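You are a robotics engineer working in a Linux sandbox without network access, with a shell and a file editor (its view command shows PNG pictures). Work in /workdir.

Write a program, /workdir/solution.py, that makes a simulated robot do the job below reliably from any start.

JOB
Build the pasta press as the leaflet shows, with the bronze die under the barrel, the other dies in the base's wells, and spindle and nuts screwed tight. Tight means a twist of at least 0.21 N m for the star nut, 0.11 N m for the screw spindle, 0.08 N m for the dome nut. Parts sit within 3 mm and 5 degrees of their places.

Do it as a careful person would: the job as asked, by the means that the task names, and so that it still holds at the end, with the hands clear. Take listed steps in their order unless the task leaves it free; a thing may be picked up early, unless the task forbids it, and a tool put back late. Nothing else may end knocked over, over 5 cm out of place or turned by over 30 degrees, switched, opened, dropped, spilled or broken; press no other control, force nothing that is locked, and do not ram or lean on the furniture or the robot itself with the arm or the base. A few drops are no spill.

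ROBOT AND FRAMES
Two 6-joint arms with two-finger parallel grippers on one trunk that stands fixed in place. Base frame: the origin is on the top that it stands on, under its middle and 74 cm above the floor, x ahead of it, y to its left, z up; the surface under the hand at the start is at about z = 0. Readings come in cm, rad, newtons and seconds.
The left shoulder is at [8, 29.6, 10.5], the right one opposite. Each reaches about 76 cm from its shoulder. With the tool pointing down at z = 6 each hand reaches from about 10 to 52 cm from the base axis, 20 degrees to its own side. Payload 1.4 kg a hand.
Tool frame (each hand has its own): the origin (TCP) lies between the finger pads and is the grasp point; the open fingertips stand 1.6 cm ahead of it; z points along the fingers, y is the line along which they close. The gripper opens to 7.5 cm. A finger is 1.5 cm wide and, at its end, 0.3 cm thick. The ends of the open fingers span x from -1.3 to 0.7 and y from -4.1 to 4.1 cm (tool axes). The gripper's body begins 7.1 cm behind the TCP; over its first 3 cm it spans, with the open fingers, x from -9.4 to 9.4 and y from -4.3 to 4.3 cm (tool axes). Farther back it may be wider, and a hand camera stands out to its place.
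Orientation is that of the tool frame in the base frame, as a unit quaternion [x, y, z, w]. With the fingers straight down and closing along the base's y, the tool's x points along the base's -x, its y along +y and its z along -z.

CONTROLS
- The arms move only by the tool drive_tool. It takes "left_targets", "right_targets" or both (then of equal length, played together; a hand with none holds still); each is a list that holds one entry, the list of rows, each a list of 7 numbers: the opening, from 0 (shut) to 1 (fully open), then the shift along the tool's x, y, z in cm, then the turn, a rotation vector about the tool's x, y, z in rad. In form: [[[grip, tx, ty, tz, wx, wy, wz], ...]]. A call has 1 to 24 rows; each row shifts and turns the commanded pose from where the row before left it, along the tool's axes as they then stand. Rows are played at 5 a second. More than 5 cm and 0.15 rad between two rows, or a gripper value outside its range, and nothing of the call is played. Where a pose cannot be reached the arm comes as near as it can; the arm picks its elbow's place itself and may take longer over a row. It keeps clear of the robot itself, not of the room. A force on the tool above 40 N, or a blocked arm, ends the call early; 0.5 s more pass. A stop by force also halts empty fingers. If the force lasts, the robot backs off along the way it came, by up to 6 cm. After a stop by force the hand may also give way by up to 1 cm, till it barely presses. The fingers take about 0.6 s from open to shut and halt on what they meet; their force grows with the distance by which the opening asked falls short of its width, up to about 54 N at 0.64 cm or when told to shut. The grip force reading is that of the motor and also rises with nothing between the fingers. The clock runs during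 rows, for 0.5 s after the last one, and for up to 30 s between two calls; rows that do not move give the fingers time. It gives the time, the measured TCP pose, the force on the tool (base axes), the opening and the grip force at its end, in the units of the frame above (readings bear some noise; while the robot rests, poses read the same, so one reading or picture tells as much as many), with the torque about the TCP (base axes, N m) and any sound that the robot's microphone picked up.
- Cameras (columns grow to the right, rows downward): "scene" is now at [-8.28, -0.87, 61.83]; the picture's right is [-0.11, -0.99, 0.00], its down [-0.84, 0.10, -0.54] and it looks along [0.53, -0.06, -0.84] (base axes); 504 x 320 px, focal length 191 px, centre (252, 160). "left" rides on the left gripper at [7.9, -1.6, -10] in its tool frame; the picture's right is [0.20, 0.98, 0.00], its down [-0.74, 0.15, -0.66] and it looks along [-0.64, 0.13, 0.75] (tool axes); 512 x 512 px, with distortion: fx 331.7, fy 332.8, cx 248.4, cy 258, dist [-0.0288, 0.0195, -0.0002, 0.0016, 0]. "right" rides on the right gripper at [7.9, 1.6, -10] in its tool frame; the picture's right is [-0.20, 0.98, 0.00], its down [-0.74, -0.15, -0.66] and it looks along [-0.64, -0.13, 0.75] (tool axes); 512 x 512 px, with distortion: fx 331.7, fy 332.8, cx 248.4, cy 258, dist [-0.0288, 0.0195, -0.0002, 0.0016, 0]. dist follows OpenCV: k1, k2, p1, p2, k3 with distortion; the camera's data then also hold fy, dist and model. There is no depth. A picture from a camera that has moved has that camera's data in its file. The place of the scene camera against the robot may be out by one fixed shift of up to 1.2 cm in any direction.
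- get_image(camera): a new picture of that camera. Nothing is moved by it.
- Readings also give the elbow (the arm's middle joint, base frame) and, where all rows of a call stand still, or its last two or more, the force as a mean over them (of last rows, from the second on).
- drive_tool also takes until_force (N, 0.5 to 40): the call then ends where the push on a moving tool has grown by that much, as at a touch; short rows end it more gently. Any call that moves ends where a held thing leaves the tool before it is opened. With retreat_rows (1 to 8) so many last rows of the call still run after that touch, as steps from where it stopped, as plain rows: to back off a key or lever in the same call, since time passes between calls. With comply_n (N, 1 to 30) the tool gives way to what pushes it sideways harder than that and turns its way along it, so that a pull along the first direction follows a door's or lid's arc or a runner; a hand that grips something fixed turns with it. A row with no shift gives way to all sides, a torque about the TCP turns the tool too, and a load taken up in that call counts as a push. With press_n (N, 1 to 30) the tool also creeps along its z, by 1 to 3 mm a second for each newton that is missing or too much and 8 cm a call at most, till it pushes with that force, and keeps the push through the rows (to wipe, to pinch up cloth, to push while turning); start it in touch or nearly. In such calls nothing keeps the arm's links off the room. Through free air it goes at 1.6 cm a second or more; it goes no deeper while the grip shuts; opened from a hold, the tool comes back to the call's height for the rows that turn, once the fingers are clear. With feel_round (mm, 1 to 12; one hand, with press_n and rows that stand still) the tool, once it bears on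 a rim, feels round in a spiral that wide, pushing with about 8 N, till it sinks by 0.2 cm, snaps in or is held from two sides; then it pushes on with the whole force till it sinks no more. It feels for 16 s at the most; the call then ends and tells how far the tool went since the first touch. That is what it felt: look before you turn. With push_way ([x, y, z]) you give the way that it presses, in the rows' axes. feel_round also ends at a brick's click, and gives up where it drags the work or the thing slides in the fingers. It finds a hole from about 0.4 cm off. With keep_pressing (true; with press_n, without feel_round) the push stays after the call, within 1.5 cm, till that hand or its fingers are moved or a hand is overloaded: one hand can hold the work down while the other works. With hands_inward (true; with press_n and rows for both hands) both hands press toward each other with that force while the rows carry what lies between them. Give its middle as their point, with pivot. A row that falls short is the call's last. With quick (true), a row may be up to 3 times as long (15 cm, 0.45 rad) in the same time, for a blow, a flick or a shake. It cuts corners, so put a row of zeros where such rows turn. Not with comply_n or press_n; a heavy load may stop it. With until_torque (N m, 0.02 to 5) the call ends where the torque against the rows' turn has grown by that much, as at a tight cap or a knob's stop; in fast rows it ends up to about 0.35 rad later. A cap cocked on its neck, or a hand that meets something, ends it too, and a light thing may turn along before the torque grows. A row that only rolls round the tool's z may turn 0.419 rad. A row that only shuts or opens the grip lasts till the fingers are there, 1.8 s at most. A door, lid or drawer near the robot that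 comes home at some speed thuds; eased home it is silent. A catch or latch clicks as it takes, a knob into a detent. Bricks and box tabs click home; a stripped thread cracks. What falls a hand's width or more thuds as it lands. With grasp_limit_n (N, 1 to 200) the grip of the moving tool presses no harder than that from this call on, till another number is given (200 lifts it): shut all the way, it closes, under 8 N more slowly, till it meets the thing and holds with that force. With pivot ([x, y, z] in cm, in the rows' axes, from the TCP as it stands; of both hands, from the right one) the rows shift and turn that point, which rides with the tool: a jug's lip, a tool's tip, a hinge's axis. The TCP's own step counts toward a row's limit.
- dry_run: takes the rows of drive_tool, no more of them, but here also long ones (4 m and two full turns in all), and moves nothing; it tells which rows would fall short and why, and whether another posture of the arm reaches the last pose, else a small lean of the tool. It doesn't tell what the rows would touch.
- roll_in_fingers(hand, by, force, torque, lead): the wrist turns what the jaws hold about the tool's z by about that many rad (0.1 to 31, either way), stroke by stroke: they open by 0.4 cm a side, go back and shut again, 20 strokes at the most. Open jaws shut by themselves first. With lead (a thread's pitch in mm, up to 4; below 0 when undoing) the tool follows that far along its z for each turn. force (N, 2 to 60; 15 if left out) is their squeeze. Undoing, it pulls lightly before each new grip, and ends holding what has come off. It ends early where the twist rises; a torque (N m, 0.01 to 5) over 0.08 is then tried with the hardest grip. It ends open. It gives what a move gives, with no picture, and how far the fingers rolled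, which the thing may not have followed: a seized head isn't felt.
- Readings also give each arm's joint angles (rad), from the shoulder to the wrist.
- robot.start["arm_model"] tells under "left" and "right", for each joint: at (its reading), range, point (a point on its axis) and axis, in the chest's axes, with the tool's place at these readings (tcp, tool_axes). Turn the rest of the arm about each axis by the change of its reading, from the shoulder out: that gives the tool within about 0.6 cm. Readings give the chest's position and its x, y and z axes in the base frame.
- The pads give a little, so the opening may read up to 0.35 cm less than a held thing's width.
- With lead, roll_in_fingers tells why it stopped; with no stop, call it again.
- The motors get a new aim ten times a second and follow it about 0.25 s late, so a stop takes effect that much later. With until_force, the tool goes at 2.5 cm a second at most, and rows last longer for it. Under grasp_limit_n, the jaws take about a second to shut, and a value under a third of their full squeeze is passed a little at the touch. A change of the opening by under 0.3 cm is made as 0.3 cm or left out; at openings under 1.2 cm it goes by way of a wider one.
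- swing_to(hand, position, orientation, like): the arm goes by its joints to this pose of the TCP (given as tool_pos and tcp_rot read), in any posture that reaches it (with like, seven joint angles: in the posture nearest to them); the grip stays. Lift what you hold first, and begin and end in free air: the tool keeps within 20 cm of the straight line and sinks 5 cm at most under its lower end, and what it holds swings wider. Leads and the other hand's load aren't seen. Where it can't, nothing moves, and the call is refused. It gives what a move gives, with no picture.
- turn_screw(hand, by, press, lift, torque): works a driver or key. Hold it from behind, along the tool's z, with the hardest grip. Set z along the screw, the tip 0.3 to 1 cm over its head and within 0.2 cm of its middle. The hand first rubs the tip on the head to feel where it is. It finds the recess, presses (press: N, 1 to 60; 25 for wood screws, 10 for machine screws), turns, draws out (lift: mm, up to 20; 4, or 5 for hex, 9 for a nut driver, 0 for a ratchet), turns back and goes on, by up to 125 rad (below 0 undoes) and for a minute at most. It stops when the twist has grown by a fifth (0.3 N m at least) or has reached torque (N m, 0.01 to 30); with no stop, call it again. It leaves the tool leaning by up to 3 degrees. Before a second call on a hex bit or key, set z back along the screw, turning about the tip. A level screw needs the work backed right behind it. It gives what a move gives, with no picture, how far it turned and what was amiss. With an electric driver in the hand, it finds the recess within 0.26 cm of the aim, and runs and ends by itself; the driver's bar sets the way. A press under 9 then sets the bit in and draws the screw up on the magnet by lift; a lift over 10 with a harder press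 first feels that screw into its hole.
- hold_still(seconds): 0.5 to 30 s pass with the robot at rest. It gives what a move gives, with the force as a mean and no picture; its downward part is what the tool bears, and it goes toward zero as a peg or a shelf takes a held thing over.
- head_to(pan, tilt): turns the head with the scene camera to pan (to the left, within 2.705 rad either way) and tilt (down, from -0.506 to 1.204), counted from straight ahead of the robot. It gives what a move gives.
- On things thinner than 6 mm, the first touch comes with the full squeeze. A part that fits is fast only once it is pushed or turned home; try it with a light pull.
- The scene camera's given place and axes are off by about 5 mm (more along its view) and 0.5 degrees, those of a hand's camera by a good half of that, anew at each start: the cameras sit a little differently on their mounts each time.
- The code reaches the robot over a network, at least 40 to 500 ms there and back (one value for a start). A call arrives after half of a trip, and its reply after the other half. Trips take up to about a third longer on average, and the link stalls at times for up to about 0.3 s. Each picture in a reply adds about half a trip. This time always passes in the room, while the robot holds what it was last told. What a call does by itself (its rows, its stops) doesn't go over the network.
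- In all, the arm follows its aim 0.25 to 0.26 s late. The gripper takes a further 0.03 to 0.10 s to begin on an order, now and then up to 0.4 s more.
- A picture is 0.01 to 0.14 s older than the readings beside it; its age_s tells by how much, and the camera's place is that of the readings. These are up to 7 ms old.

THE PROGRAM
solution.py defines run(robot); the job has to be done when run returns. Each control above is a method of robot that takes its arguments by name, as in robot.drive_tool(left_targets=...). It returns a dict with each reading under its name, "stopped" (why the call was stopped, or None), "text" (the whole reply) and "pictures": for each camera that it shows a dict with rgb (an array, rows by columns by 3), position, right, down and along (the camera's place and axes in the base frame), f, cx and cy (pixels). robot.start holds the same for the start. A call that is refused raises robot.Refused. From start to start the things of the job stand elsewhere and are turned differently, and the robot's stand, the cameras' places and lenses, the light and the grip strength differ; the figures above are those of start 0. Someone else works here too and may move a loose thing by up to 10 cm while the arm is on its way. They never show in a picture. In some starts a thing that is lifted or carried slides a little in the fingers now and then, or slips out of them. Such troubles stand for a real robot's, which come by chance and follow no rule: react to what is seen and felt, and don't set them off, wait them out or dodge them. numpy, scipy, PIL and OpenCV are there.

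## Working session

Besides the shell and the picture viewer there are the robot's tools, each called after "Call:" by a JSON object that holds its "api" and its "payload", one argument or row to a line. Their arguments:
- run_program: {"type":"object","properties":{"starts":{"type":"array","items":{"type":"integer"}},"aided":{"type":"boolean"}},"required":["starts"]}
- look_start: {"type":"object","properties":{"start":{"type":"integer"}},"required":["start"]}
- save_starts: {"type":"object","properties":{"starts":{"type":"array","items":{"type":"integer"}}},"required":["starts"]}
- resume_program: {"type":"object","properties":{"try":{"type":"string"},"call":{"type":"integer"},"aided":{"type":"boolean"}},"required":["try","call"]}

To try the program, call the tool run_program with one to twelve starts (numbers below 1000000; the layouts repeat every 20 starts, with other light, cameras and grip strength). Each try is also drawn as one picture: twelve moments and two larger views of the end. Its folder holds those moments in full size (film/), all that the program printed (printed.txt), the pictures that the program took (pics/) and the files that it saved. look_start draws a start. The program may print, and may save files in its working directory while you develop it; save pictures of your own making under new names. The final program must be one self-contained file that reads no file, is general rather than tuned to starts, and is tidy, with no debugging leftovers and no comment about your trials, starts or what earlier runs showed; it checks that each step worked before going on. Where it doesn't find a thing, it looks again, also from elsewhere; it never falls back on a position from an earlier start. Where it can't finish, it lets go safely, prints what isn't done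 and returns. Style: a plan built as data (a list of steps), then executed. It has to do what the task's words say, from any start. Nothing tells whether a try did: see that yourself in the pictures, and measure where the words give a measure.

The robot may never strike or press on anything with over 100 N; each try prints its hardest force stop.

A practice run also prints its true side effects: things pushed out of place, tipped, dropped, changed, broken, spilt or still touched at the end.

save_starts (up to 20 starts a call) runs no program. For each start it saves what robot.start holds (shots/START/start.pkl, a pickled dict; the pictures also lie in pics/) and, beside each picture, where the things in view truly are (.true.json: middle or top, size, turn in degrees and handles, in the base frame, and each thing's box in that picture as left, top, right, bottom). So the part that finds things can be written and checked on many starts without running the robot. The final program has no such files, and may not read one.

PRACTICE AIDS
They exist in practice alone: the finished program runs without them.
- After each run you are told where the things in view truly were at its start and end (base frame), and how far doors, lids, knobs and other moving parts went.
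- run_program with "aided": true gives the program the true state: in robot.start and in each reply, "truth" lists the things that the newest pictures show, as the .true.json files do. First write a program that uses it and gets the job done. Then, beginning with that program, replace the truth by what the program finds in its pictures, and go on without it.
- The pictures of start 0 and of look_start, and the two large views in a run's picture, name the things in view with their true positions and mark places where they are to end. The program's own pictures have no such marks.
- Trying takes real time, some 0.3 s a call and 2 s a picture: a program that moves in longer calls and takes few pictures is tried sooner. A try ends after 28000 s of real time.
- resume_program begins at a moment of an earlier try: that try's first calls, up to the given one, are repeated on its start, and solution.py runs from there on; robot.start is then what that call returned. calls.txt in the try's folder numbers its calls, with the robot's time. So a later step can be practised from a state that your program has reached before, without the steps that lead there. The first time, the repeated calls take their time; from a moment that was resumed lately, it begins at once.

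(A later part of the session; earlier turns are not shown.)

```bash
cd /workdir && ls -la . src dev tmp runs
```

```text
.:
total 44
drwxr-xr-x  9 agent agent 4096 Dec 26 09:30 .
drwxr-xr-x 22 root  root  4096 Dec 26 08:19 ..
drwxr-xr-x  3 agent agent 4096 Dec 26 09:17 dev
drwxr-xr-x  2 agent agent 4096 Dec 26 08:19 pics
drwxr-xr-x 19 agent agent 4096 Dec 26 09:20 runs
drwxr-xr-x 22 agent agent 4096 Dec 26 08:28 shots
-rw-r--r--  1 agent agent 1587 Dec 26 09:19 solution.py
drwxr-xr-x  2 agent agent 4096 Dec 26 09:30 src
drwxr-xr-x  3 agent agent 4096 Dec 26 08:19 start0
drwxr-xr-x  2 agent agent 4096 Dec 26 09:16 tmp

dev:
total 68
drwxr-xr-x 3 agent agent  4096 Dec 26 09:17 .
drwxr-xr-x 9 agent agent  4096 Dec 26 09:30 ..
drwxr-xr-x 2 agent agent  4096 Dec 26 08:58 __pycache__
-rw-r--r-- 1 agent agent  2965 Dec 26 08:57 body.py
-rw-r--r-- 1 agent agent  1674 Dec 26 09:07 bundle.py
-rw-r--r-- 1 agent agent   793 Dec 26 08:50 draw.py
-rw-r--r-- 1 agent agent  2826 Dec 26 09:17 exp_calib.py
-rw-r--r-- 1 agent agent   651 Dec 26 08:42 harness.py
-rw-r--r-- 1 agent agent  2323 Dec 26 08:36 kin.py
-rw-r--r-- 1 agent agent   769 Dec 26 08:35 kin0.py
-rw-r--r-- 1 agent agent   598 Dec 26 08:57 shapes0.py
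-rw-r--r-- 1 agent agent  3432 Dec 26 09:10 shapes1.py
-rw-r--r-- 1 agent agent   705 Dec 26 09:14 shapes2.py
-rw-r--r-- 1 agent agent 12401 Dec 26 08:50 vis.py

runs:
total 76
drwxr-xr-x 19 agent agent 4096 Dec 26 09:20 .
drwxr-xr-x  9 agent agent 4096 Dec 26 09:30 ..
drwxr-xr-x  3 agent agent 4096 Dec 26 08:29 002_start1
drwxr-xr-x  4 agent agent 4096 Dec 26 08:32 003_start1
drwxr-xr-x  4 agent agent 4096 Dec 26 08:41 004_start1
drwxr-xr-x  4 agent agent 4096 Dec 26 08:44 005_start1
drwxr-xr-x  4 agent agent 4096 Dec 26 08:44 005_start21
drwxr-xr-x  4 agent agent 4096 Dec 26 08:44 005_start41
drwxr-xr-x  4 agent agent 4096 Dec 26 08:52 006_start41
drwxr-xr-x  4 agent agent 4096 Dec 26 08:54 007_start41
drwxr-xr-x  4 agent agent 4096 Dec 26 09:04 008_start1
drwxr-xr-x  4 agent agent 4096 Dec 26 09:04 008_start13
drwxr-xr-x  4 agent agent 4096 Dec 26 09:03 008_start21
drwxr-xr-x  4 agent agent 4096 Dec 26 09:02 008_start40
drwxr-xr-x  4 agent agent 4096 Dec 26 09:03 008_start6
drwxr-xr-x  4 agent agent 4096 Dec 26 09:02 008_start9
drwxr-xr-x  4 agent agent 4096 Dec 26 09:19 009_start21
drwxr-xr-x  4 agent agent 4096 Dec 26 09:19 009_start6
drwxr-xr-x  4 agent agent 4096 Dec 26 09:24 010_start21

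src:
total 56
drwxr-xr-x 2 agent agent  4096 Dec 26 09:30 .
drwxr-xr-x 9 agent agent  4096 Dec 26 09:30 ..
-rw-r--r-- 1 agent agent  6142 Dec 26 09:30 10_geometry.py
-rw-r--r-- 1 agent agent  4479 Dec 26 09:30 20_parts.py
-rw-r--r-- 1 agent agent 11562 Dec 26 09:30 30_vision.py
-rw-r--r-- 1 agent agent  3431 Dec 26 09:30 40_belief.py
-rw-r--r-- 1 agent agent 13667 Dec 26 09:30 50_arm.py

tmp:
total 11608
drwxr-xr-x 2 agent agent    4096 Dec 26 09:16 .
drwxr-xr-x 9 agent agent    4096 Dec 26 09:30 ..
-rw-r--r-- 1 agent agent 1517624 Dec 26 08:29 a.png
-rw-r--r-- 1 agent agent  129187 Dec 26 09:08 best.pkl
-rw-r--r-- 1 agent agent  138286 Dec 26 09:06 cal1.pkl
-rw-r--r-- 1 agent agent     885 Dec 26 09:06 cal1.py
-rw-r--r-- 1 agent agent    1046 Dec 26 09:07 cal2.py
-rw-r--r-- 1 agent agent    3092 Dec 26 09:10 cal3.py
-rw-r--r-- 1 agent agent    3673 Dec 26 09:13 cal4.py
-rw-r--r-- 1 agent agent    1526 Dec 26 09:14 cal5.py
-rw-r--r-- 1 agent agent  171961 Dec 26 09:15 cal5_0.pkl
-rw-r--r-- 1 agent agent  171864 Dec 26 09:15 cal5_1.pkl
-rw-r--r-- 1 agent agent  409337 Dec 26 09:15 cal6.pkl
-rw-r--r-- 1 agent agent     929 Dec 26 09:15 cal6.py
-rw-r--r-- 1 agent agent    3194 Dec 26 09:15 cal7.py
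-rw-r--r-- 1 agent agent    1291 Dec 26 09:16 cal8.py
-rw-r--r-- 1 agent agent    4457 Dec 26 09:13 camtool.pkl
-rw-r--r-- 1 agent agent     668 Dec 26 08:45 crop.py
-rw-r--r-- 1 agent agent 4922399 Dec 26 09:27 m0.png
-rw-r--r-- 1 agent agent 4341949 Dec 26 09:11 m1.png
-rw-r--r-- 1 agent agent     669 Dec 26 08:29 montage.py
-rw-r--r-- 1 agent agent    1516 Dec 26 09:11 o1.txt
-rw-r--r-- 1 agent agent    1521 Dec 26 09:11 o2.txt
-rw-r--r-- 1 agent agent     668 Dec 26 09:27 t.py
-rw-r--r-- 1 agent agent     415 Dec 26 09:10 x.pkl
```

```bash
cd /workdir && cat src/10_geometry.py src/20_parts.py
```

```text
"""Builds the pasta press of the leaflet with two arms and their cameras.

Every part is a model of simple solids whose edges are fitted to the pictures.
One Kalman filter holds the places of the parts and the errors of arms and
cameras. PLAN lists the leaflet's steps; Job carries them out and checks each.
Lengths are in cm and angles in rad, save where a name or text says degrees.
"""
from collections import namedtuple
from dataclasses import dataclass

import cv2
import numpy as np
from scipy.sparse.csgraph import dijkstra
from scipy.spatial import ConvexHull
from scipy.spatial.transform import Rotation


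class Trouble(Exception):
    """Something did not go as it should."""


# ---------------------------------------------------------------- poses

def rx(angle):
    c, s = np.cos(angle), np.sin(angle)
    return np.array([[1, 0, 0], [0, c, -s], [0, s, c]])


def ry(angle):
    c, s = np.cos(angle), np.sin(angle)
    return np.array([[c, 0, s], [0, 1, 0], [-s, 0, c]])


def rz(angle):
    c, s = np.cos(angle), np.sin(angle)
    return np.array([[c, -s, 0], [s, c, 0], [0, 0, 1]])


def pose(rotation, point):
    T = np.eye(4)
    T[:3, :3], T[:3, 3] = rotation, point
    return T


def shift(x=0.0, y=0.0, z=0.0):
    return pose(np.eye(3), (x, y, z))


def upright(x=0.0, y=0.0, z=0.0, yaw=0.0):
    return pose(rz(yaw), (x, y, z))


def yaw_of(T):
    return np.arctan2(T[1, 0] - T[0, 1], T[0, 0] + T[1, 1])


def inv(T):
    return pose(T[:3, :3].T, -T[:3, :3].T @ T[:3, 3])


def apply(T, points):
    return np.asarray(points) @ T[:3, :3].T + T[:3, 3]


def norm(vectors):
    return np.linalg.norm(vectors, axis=-1)


def skew(vectors):
    """The matrices that take the cross product with these vectors."""
    return np.cross(np.eye(3), np.asarray(vectors)[..., None, :])


def nudge(T, move, pivot):
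    """T after a shift and a turn about pivot, both along the world's axes."""
    turn = Rotation.from_rotvec(move[3:]).as_matrix()
    return pose(turn @ T[:3, :3], turn @ (T[:3, 3] - pivot) + pivot + move[:3])


def twist(T):
    """The shift and the rotation vector of a pose."""
    return np.concatenate([T[:3, 3], Rotation.from_matrix(T[:3, :3]).as_rotvec()])


def lever(T, point):
    """Turns a small move along the axes of T into the move of a point that rides with T."""
    J = np.kron(np.eye(2), T[:3, :3])
    J[:3, 3:] = -skew(point - T[:3, 3]) @ T[:3, :3]
    return J


DOWN = np.diag([-1.0, 1.0, -1.0])


def aim(point, azimuth, tilt):
    """A tool pose whose fingers close on the level and lean forward from straight down (degrees)."""
    return pose(rz(np.radians(azimuth)) @ ry(-np.radians(tilt)) @ DOWN, point)


# ---------------------------------------------------------------- solids

# Upright solids. A box has half-sides a and b; the round forms have an outer
# radius a and an inner radius b. A mark is only a circle drawn on a top face.
Solid = namedtuple('Solid', 'form x y a b z0 z1')


def box(a, b, z0, z1, x=0.0, y=0.0):
    return Solid('box', x, y, a, b, z0, z1)


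def tube(radius, z0, z1, bore=0.0, x=0.0, y=0.0, form='tube'):
    return Solid(form, x, y, radius, bore, z0, z1)


def mark(radius, z, x=0.0, y=0.0):
    return Solid('mark', x, y, radius, 0.0, z, z)


def distance(solid, points):
    """Signed distance of points from a solid."""
    x, y, z = points[..., 0] - solid.x, points[..., 1] - solid.y, points[..., 2]
    if solid.form == 'box':
        x, y = np.abs(x) - solid.a, np.abs(y) - solid.b
        side = np.hypot(np.maximum(x, 0), np.maximum(y, 0)) + np.minimum(np.maximum(x, y), 0)
    else:
        r = np.hypot(x, y)
        side = np.maximum(r - solid.a, solid.b - r) if solid.b else r - solid.a
    end = np.maximum(solid.z0 - z, z - solid.z1)
    return np.hypot(np.maximum(side, 0), np.maximum(end, 0)) + np.minimum(np.maximum(side, end), 0)


def hides(solid, points, eye, shrink=0.02):
    """Which points a solid hides from an eye."""
    way = eye - points
    way[np.abs(way) < 1e-9] = 1e-9
    start = points - [solid.x, solid.y, 0]

    def slab(axis, low, high):
        s, t = (low - start[:, axis]) / way[:, axis], (high - start[:, axis]) / way[:, axis]
        return np.minimum(s, t), np.maximum(s, t)

    def cylinder(radius):
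        a, b = (way[:, :2] ** 2).sum(1), (start[:, :2] * way[:, :2]).sum(1)
        root = np.sqrt(np.maximum(b * b - a * ((start[:, :2] ** 2).sum(1) - radius ** 2), 0))
        return (-b - root) / a, (-b + root) / a

    a, b = solid.a - shrink, solid.b - shrink
    enter, leave = slab(2, solid.z0 + shrink, solid.z1 - shrink)
    for s, t in [(0, 1)] + ([slab(0, -a, a), slab(1, -b, b)] if solid.form == 'box' else [cylinder(a)]):
        enter, leave = np.maximum(enter, s), np.minimum(leave, t)
    if solid.form == 'box' or not solid.b:
        return enter < leave
    s, t = cylinder(solid.b + shrink)
    return (enter < leave) & ((s > enter) | (t < leave))


def lattice(corners, step):
    """Points over the faces of a block, given by its corners as a 2 x 2 x 2 x 3 array."""
    counts = [int(np.ceil(norm(np.diff(corners, axis=k)).max() / step)) + 1 for k in range(3)]
    grid = np.stack(np.meshgrid(*[np.linspace(0, 1, n) for n in counts]), -1).reshape(-1, 3)
    grid = grid[((grid == 0) | (grid == 1)).any(1)]
    weights = np.stack([1 - grid, grid], 2)
    return np.einsum('ni,nj,nk,ijkc->nc', weights[:, 0], weights[:, 1], weights[:, 2], corners)


def ring(count):
    """Unit vectors evenly round the z axis."""
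    angles = np.arange(count) * 2 * np.pi / count
    return np.column_stack([np.cos(angles), np.sin(angles), 0 * angles])


def skin(shape):
    """Points about a centimetre apart over the sides of a shape."""
    points = []
    for s in shape:
        if s.form == 'box':
            corners = [[[[s.x + a, s.y + b, z] for a in (-s.a, s.a)] for b in (-s.b, s.b)] for z in (s.z0, s.z1)]
            points.append(lattice(np.array(corners), 1.5))
        elif s.form != 'mark':
            for z in np.linspace(s.z0, s.z1, 2 + int((s.z1 - s.z0) / 1.5)):
                points.append(ring(4 + int(4 * s.a)) * s.a + [s.x, s.y, z])
    return np.concatenate(points)


# ---------------------------------------------------------------- the parts

@dataclass(frozen=True, eq=False)
class Kind:
    """A kind of thing. Its frame lies in the middle of its underside."""
    shape: tuple
    fold: int = 0       # how often it repeats in a full turn; 0 if it is round
    colour: str = ''
    width: float = 0.0  # between the fingers
    tips: float = 0.0   # height of the fingertips over its underside, when it is held
    tilts: tuple = ()   # of the tool, in degrees, the best first
    grips: tuple = ((0.0, 0.0, 0.0),)  # x, y and the tool's azimuth in degrees

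    @property
    def height(self):
        return max(s.z1 for s in self.shape)

    @property
    def radius(self):
        return max(np.hypot(abs(s.x) + s.a, abs(s.y) + s.b) if s.form == 'box' else np.hypot(s.x, s.y) + s.a
                   for s in self.shape)


BOTH = (1, -1)
ROD, ROD_TOP = 6.2, 21.6
WELL_X, WELL_Y = -7.5, 3.6
DIE = (tube(2.38, 0, 1.33),)


def ears(height):
    """The two rounded ends that go over the rods."""
    return tuple(solid for s in BOTH for solid in (tube(1.5, 0, height, y=s * ROD), mark(0.46, height, y=s * ROD)))


KINDS = {
    # The base's frame lies between its rods, with x toward its back.
    'base': Kind((box(7.7, 8.45, 0.1, 1.6, x=-3.0),)
                 + tuple(tube(0.4, 1.6, ROD_TOP, y=s * ROD) for s in BOTH)
                 + tuple(tube(2.88, 1.6, 1.88, 2.54, WELL_X, s * WELL_Y, 'torus') for s in BOTH), 1, 'red'),
    # The rack's frame lies in the middle of its row of pillars.
    'rack': Kind((box(5.7, 10.75, 0.05, 0.8, x=-3.5), tube(1.5, 0.8, 3.8, x=-6.5, y=-5.5),
                  box(1.75, 0.5, 0.8, 1.6, -6.2, 8.25), box(1.75, 0.5, 0.8, 1.6, -6.2, 2.75)), 1, 'wood'),
    'white die': Kind(DIE, 0, 'white', 4.8, 0.5, (20, 30, 10, 40, 0)),
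    'steel die': Kind(DIE, 0, 'steel', 4.8, 0.5, (20, 30, 10, 40, 0)),
    'bronze die': Kind(DIE, 0, 'bronze', 4.8, 0.55, (30, 40, 20, 45, 10)),
    'short pillar': Kind((tube(1.0, 0, 5.5, 0.44),), 0, 'steel', 2.0, 3.8, (62, 60, 58)),
    'long pillar': Kind((tube(1.0, 0, 9.5, 0.44),), 0, 'steel', 2.0, 5.2, (55, 60, 50)),
    # The plate is pinched by the wall of its ring, so that the hand stays in front of the rods.
    'die plate': Kind((tube(3.56, 0, 0.85, 2.0), tube(3.56, 0.85, 1.4, 2.47))
                      + tuple(box(1.5, 1.6, 0, 1.4, y=s * 4.6) for s in BOTH) + ears(1.4),
                      2, 'red', 1.56, 0.25, (45, 40, 47),
                      tuple((-2.78 * np.sin(np.radians(a)), s * 2.78 * np.cos(np.radians(a)), s * a)
                            for a in (40, 48) for s in BOTH)),
    'barrel': Kind((tube(2.82, 0, 6.2, 2.5),), 0, 'brass', 5.7, 3.2, (45, 50, 55, 35)),
    'piston': Kind((tube(2.38, 0, 1.9), tube(0.85, 1.9, 5.0)), 0, 'white', 1.7, 3.5, (30, 35, 25, 40)),
    'crosshead': Kind((tube(1.97, 0, 1.6), tube(1.48, 1.6, 2.1, 0.76), box(1.5, ROD, 0, 1.6)) + ears(1.6),
                      2, 'red', 3.9, 0.35, (40, 45, 35, 30, 20, 10, 0), ((0.0, 0.0, 90.0),)),
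    'washer': Kind((tube(1.17, 0, 0.4, 0.46),), 0, 'brass', 2.4, -0.35, (35, 40, 30, 45)),
    'star nut': Kind((tube(0.92, 0, 0.66), tube(1.33, 0.66, 2.0, 0.43))
                     + tuple(tube(0.53, 0.66, 2.0, x=x, y=y) for y, x, _ in 1.13 * ring(6)),
                     6, 'black', 2.9, 0.55, (35, 40, 30, 45, 20, 10, 0), ((0.0, 0.0, 30.0),)),
    'spindle': Kind((tube(0.6, 0, 5.55), tube(1.6, 5.55, 8.4), tube(0.48, 8.4, 10.65), tube(0.3, 10.65, 11.9)),
                    0, 'steel', 3.2, 5.7, (50, 55, 45, 60)),
    'wheel': Kind((tube(4.5, 0, 0.95, 3.48, form='torus'), tube(1.2, 0, 2.4, 0.5)),
                  0, 'black', 2.4, 1.1, (47, 44, 50, 35, 20, 10)),
    'dome nut': Kind((tube(1.26, 0, 1.1), tube(1.15, 1.1, 2.05, form='dome')),
                     0, 'brass', 2.5, 0.25, (45, 42, 35, 20, 10)),
    'leaflet': Kind((box(0.2, 21.3, 0, 28.0),), 1),
}

# What stands on the rack: kind and place.
RACK = (('long pillar', 0, 8.25, 0.8), ('short pillar', 0, 2.75, 0.8),
        ('long pillar', 0, -2.75, 0.8), ('short pillar', 0, -8.25, 0.8),
        ('washer', -6.2, 8.25, 1.6), ('washer', -6.2, 2.75, 1.6), ('spindle', -6.5, -5.5, 0.8))

# The robot's own fixed parts: the camera's mast and the feet of the arms.
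STAND = (tube(5.2, 0, 1.5), tube(2.5, 0, 70)) + tuple(
    solid for s in BOTH for solid in (box(3.7, 10.1, 0, 0.6, 6, s * 30), box(3.7, 3.7, 0, 7, 6, s * 30),
                                      tube(4.8, 7, 14, x=6, y=s * 30)))
```

```bash
cd /workdir && cat src/30_vision.py src/40_belief.py
```

```text
# ---------------------------------------------------------------- fitting edges to pictures

LINEAR = ((np.arange(256) / 255) ** 2.2).astype(np.float32)


def camera_pose(picture):
    axes = np.column_stack([picture['right'], picture['down'], picture['along']])
    return pose(Rotation.from_matrix(axes).as_matrix(), picture['position'])


class View:
    """A picture, and the frame of the camera that took it."""

    def __init__(self, picture, camera):
        self.camera, self.pose = camera, camera.pose
        self.rgb = np.asarray(picture['rgb'], np.uint8)
        self.light = cv2.GaussianBlur(LINEAR[self.rgb], (0, 0), 0.7)
        self.focal = np.array([picture['f'], picture.get('fy', picture['f'])])
        self.centre = np.array([picture['cx'], picture['cy']]) - 0.5
        self.distortion = np.array(picture.get('dist', np.zeros(5)))
        self._map_edges()

    def _map_edges(self):
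        """Thin edges as doubled-angle vectors, blurred to three widths."""
        smooth = cv2.GaussianBlur(self.rgb.astype(np.float32), (0, 0), 1.0)
        gx, gy = cv2.Sobel(smooth, -1, 1, 0, scale=1 / 8), cv2.Sobel(smooth, -1, 0, 1, scale=1 / 8)
        a, b = (gx * gx - gy * gy).sum(2), 2 * (gx * gy).sum(2)
        size, angle = np.sqrt(np.hypot(a, b)), np.arctan2(b, a)
        v, u = np.indices(size.shape, np.float32)
        du, dv = np.cos(angle / 2), np.sin(angle / 2)
        ridge = np.all([size >= cv2.remap(size, u + s * du, v + s * dv, cv2.INTER_LINEAR) for s in BOTH], 0)
        self.grain = 2.0 * float(np.median(size)) + 1.5
        weight = ridge * size ** 2 / (size ** 2 + self.grain ** 2)
        vectors = np.dstack([weight * np.cos(angle), weight * np.sin(angle)]).astype(np.float32)
        self.maps = {blur: cv2.GaussianBlur(vectors, (0, 0), blur) * (2.5 * blur) for blur in (1, 2, 4)}

    @property
    def eye(self):
        return self.pose[:3, 3]

    def project(self, points):
        local = apply(inv(self.pose), points)
        depth = np.maximum(local[..., 2], 0.5)
        x, y = np.clip(local[..., 0] / depth, -3, 3), np.clip(local[..., 1] / depth, -3, 3)
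        k1, k2, p1, p2, _ = self.distortion
        r2 = x * x + y * y
        grow = 1 + k1 * r2 + k2 * r2 * r2
        bent = np.stack([x * grow + 2 * p1 * x * y + p2 * (r2 + 2 * x * x),
                         y * grow + 2 * p2 * x * y + p1 * (r2 + 2 * y * y)], -1)
        return np.where(local[..., 2:] > 0.5, bent * self.focal + self.centre, -999)

    def covers(self, pixels):
        return ((pixels > 3) & (pixels < np.array(self.rgb.shape[1::-1]) - 4)).all(-1)

    def flow(self, points, pivot):
        """How the points' pixels move (n x 2 x 6) under a small shift and turn about pivot."""
        local = apply(inv(self.pose), points)
        J = np.zeros((len(points), 2, 3))
        J[:, 0, 0], J[:, 1, 1] = self.focal[:, None] / local[:, 2]
        J[:, :, 2] = -local[:, :2] * self.focal / local[:, 2:] ** 2
        J = J @ self.pose[:3, :3].T
        return np.concatenate([J, -J @ skew(points - pivot)], 2)

    def crossings(self, pixels, normals, reach):
        """Offsets and weights of the edges that cross each normal.

        Edges are placed in linear light, where the lens's blur does not shift them.
        """
        offsets = np.arange(-reach - 0.5, reach + 0.75, 0.5)
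        along = normals[:, None, ::-1] * [-1, 1]
        profile = 0
        for side in (-1.5, 0, 1.5):
            at = (pixels[:, None] + offsets[:, None] * normals[:, None] + side * along).astype(np.float32)
            profile = profile + cv2.remap(self.light, at, None, cv2.INTER_CUBIC, borderMode=cv2.BORDER_REPLICATE) / 3
        change = norm(profile[:, 2:] - profile[:, :-2])
        a, b, c = change[:, :-2], change[:, 1:-1], change[:, 2:]
        peak = (b > a) & (b >= c)
        contrast = 116 * b / (profile[:, 2:-2].mean(2).clip(0) + 0.01) ** 0.55
        weight = peak * contrast ** 2 / (contrast ** 2 + self.grain ** 2)
        weight *= 0.35 + 0.65 * contrast / (contrast.max(1, keepdims=True) + 1e-6)
        return offsets[2:-2] + 0.25 * peak * (a - c) / np.minimum(a - 2 * b + c, -1e-9), weight


def outline(shape, eye, step):
    """Points and tangents, about step apart, on those edges of a shape that an eye sees."""
    found = []  # points, tangents, and the ways in which the points must border on air

    def circle(s, radius, z, outward, up):
        n = ring(int(np.clip(2 * np.pi * radius / step, 10, 72)))
        found.append((n * radius + [s.x, s.y, z], np.cross([0, 0, 1], n), n * outward + [0, 0, up]))

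    def line(p, q, air):
        way = np.subtract(q, p)
        count = int(np.clip(norm(way) / step, 1, 50))
        found.append((p + (np.arange(count)[:, None] + 0.5) / count * way,
                      np.tile(way / norm(way), (count, 1)), np.tile(air, (count, 1))))

    for s in shape:
        if s.form == 'line':
            line(s[1:4], s[4:7], [0, 0, 0])
        elif s.form == 'box':
            for k in BOTH:
                for z, up in ((s.z0, 1), (s.z1, -1)):
                    line([s.x - s.a, s.y + k * s.b, z], [s.x + s.a, s.y + k * s.b, z], [0, k, up])
                    line([s.x + k * s.a, s.y - s.b, z], [s.x + k * s.a, s.y + s.b, z], [k, 0, up])
                for m in BOTH:
                    line([s.x + k * s.a, s.y + m * s.b, s.z0], [s.x + k * s.a, s.y + m * s.b, s.z1], [k, m, 0])
        elif s.form == 'tube':
            for z, up in ((s.z0, 1), (s.z1, -1)):
                circle(s, s.a, z, 1, up)
                if s.b:
                    circle(s, s.b, z, -1, up)
            x, y = eye[:2] - [s.x, s.y]
            for k in BOTH:
                n = rz(np.arctan2(y, x) + k * np.arccos(min(1, s.a / np.hypot(x, y))))[:, 0]
                line(n * s.a + [s.x, s.y, s.z0], n * s.a + [s.x, s.y, s.z1], n)
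        elif s.form == 'mark':
            circle(s, s.a, s.z1, 0, 1)
        elif s.form == 'torus':
            n = ring(int(np.clip(2 * np.pi * s.a / step, 16, 60)))
            core, along = n * (s.a + s.b) / 2 + [s.x, s.y, (s.z0 + s.z1) / 2], np.cross([0, 0, 1], n)
            side = np.cross(along, eye - core)
            side /= norm(side)[:, None]
            found.extend((core + k * side * (s.a - s.b) / 2, along, k * side) for k in BOTH)
        elif s.form == 'dome':
            middle = np.array([s.x, s.y, s.z1 - s.a])
            u = np.cross(eye - middle, [0, 0, 1])
            v = np.cross(u, eye - middle)
            u, v = u / norm(u), v / norm(v)
            angle = np.linspace(0.3, np.pi - 0.3, 16)[:, None]
            n = np.cos(angle) * u + np.sin(angle) * v
            found.append((middle + s.a * n, np.cos(angle) * v - np.sin(angle) * u, n))
    points, tangents, air = (np.concatenate(column) for column in zip(*found))
    keep = np.ones(len(points), bool)
    for s in shape:
        if s.form in ('box', 'tube'):
            keep &= (distance(s, points + 0.04 * air) >= 0) & ~hides(s, points, eye)
    return points[keep], tangents[keep]


Fit = namedtuple('Fit', 'z information share count')
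NO_FIT = Fit(None, None, 0.0, 0)


class Match:
    """The fit of a shape to a view. The shape may move from pose T by spread @ z about pivot,
    with z a priori standard normal; hidden(points) tells what other things cover."""

    def __init__(self, view, shape, T, spread, pivot, hidden):
        self.view, self.shape, self.T, self.spread, self.pivot, self.hidden = view, shape, T, spread, pivot, hidden

    def edges(self, z):
        """Points, pixels and pixel normals of the visible edges."""
        view, T = self.view, nudge(self.T, self.spread @ z, self.pivot)
        range_ = norm(view.eye - self.pivot)
        points, tangents = outline(self.shape, apply(inv(T), view.eye), 4 * range_ / view.focal[0])
        points = apply(T, points)
        pixels = view.project(points)
        along = view.project(points + 0.01 * tangents @ T[:3, :3].T) - pixels
        keep = view.covers(pixels) & (norm(along) > 0.002 * view.focal[0] / range_)
        if keep.any():
            keep[keep] = ~self.hidden(points[keep])
        return points[keep], pixels[keep], along[keep, ::-1] * [-1, 1] / norm(along[keep])[:, None]

    def search(self):
        """A few good values of z, by random trials that narrow down."""
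        size = self.spread.shape[1]
        points, pixels, normals = self.edges(np.zeros(size))
        if len(points) < 8:
            return []
        random = np.random.default_rng(1)
        some = random.permutation(len(points))[:160]
        flow = self.view.flow(points[some], self.pivot) @ self.spread
        values, axes = np.linalg.eigh(np.einsum('nik,nil->kl', flow, flow) / len(some))
        widths = np.sqrt(np.maximum(values, 1e-9))
        if widths.max() < 1.3:
            return [np.zeros(size)]
        pixels, flow = pixels[some].astype(np.float32), flow.reshape(-1, size).astype(np.float32)
        nx, ny = normals[some].T.astype(np.float32)
        doubled = np.column_stack([nx * nx - ny * ny, 2 * nx * ny])
        trials = 1.3 * random.standard_normal((int(np.clip(12 * np.prod(np.maximum(widths / 4, 1)), 200, 9000)), size))
        trials[0] = 0
        for blur, keep, jitter in ((4, 30, 4), (4, 24, 3), (2, 16, 2), (2, 12, 1.5), (1, 8, 1), (1, 6, 0.6), (1, 3, 0)):
            at = pixels + (trials.astype(np.float32) @ flow.T).reshape(len(trials), -1, 2)
            agreement = (cv2.remap(self.view.maps[blur], at, None, cv2.INTER_LINEAR) * doubled).sum(2)
            order = np.argsort(0.004 * (trials ** 2).sum(1) - np.minimum(agreement, 0.8).mean(1))
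            moves, best = trials @ axes * widths, []
            while len(order) and len(best) < keep:
                best.append(order[0])
                order = order[norm(moves[order] - moves[order[0]]) > 1.5 * blur + 1]
            trials = trials[best]
            if jitter:
                steps = random.standard_normal((len(best), 24, size)) * np.minimum(jitter / widths, 0.6) @ axes.T
                steps[:, 0] = 0
                trials = (trials[:, None] + steps).reshape(-1, size)
        return list(trials)

    def refine(self, z, rounds=((1.6, 1.2, 1.0), (1.0, 0.8, 0.7), (0.7, 0.7, 0.7))):
        """The fit to a fraction of a pixel, with the share of the edge points that met an edge."""
        for widths in rounds:
            points, pixels, normals = self.edges(z)
            if len(points) < 8:
                return NO_FIT
            flow = self.view.flow(points, self.pivot + self.spread[:3] @ z)
            J = np.einsum('ni,nij->nj', normals, flow) @ self.spread
            offsets, weights = self.view.crossings(pixels, normals, 4)
            step = np.zeros(len(z))
            for width in widths:
                votes = weights * np.exp(-0.5 * ((offsets - (J @ step)[:, None]) / width) ** 2)
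                total = votes.sum(1)
                trust = total / (total + 0.15) / 1.2 ** 2
                information = (J.T * trust) @ J + np.eye(len(z))
                step = np.linalg.solve(information, J.T @ (trust * (votes * offsets).sum(1) / (total + 1e-9)) - z)
            z = z + step
        return Fit(z, information, float(np.minimum(total / 0.6, 1).mean()), len(points))

    def best(self):
        def merit(fit):
            return fit.share * fit.count / (fit.count + 10) - 0.004 * fit.z @ fit.z if fit.count else -1
        fits = [self.refine(z, ((1.6, 1.2, 1.0, 0.8),)) for z in self.search()]
        fit = max(fits, key=merit, default=NO_FIT)
        return self.refine(fit.z, ((1.0, 0.8, 0.7), (0.7, 0.7, 0.7))) if fit.count else NO_FIT


# ---------------------------------------------------------------- what the robot believes

class Belief:
    """The joint covariance of all errors. Each owner holds six of them and takes their corrections."""

    def __init__(self):
        self.covariance, self.owners = np.zeros((0, 0)), []

    def admit(self, owner):
        self.owners.append(owner)
        self.covariance = np.pad(self.covariance, (0, 6))
        return slice(len(self.covariance) - 6, len(self.covariance))

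    def loosen(self, slot, spread, keep=1.0):
        """Scales a slot's errors by keep and adds new ones, given as six deviations or a 6 x 6 factor."""
        spread = np.diag(spread) if np.ndim(spread) == 1 else spread
        self.covariance[slot] *= keep
        self.covariance[:, slot] *= keep
        self.covariance[slot, slot] += spread @ spread.T

    def spread(self, jacobian, noise=0.0):
        """A 6 x k factor of the covariance of a move."""
        scale = np.array([1, 1, 1, 10, 10, 10])
        values, axes = np.linalg.eigh((jacobian @ self.covariance @ jacobian.T + noise) * scale * scale[:, None])
        real = values > 1e-8
        return axes[:, real] * np.sqrt(values[real]) / scale[:, None]

    def update(self, jacobian, spread, fit):
        gain = self.covariance @ jacobian.T @ np.linalg.pinv(spread).T
        self.covariance -= gain @ (np.eye(len(fit.z)) - np.linalg.inv(fit.information)) @ gain.T
        self.covariance = (self.covariance + self.covariance.T) / 2
        for owner, error in zip(self.owners, (gain @ fit.z).reshape(-1, 6)):
            owner.correct(error)


class Frame:
    """An uncertain pose, relative to a parent (a frame or an arm) or to the table."""

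    def __init__(self, belief, parent, relative, spread):
        self.belief, self.slot = belief, belief.admit(self)
        self.put(parent, relative, spread)

    def put(self, parent, relative, spread):
        self.parent, self.relative = parent, relative
        self.belief.loosen(self.slot, spread, keep=0.0)

    def loosen(self, spread):
        self.belief.loosen(self.slot, spread)

    @property
    def pose(self):
        return self.relative if self.parent is None else self.parent.pose @ self.relative

    def jacobian(self, point):
        """How a point that rides with this frame moves with all errors."""
        J = np.zeros((6, len(self.belief.covariance))) if self.parent is None else self.parent.jacobian(point)
        J[:, self.slot] += lever(self.pose, point)
        return J

    def correct(self, error):
        self.relative = self.relative @ pose(Rotation.from_rotvec(error[3:]).as_matrix(), error[:3])


class Offsets:
    """Uncertain errors of an arm's six joint readings."""

    def __init__(self, belief, spread):
        self.values, self.slot = np.zeros(6), belief.admit(self)
        belief.loosen(self.slot, spread)

    def correct(self, error):
        self.values = self.values + error


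class Thing(Frame):
    def __init__(self, belief, name, parent, relative, spread):
        self.name, self.kind = name, KINDS[name]
        self.mounted = False
        super().__init__(belief, parent, relative, spread)

    @property
    def middle(self):
        return apply(self.pose, [0, 0, self.kind.height / 2])


def standing(kind, place, turn=0.1, height=0.02):
    """The spread of a thing that stands upright."""
    return [place, place, height, 0, 0, turn if kind.fold else 0]
```

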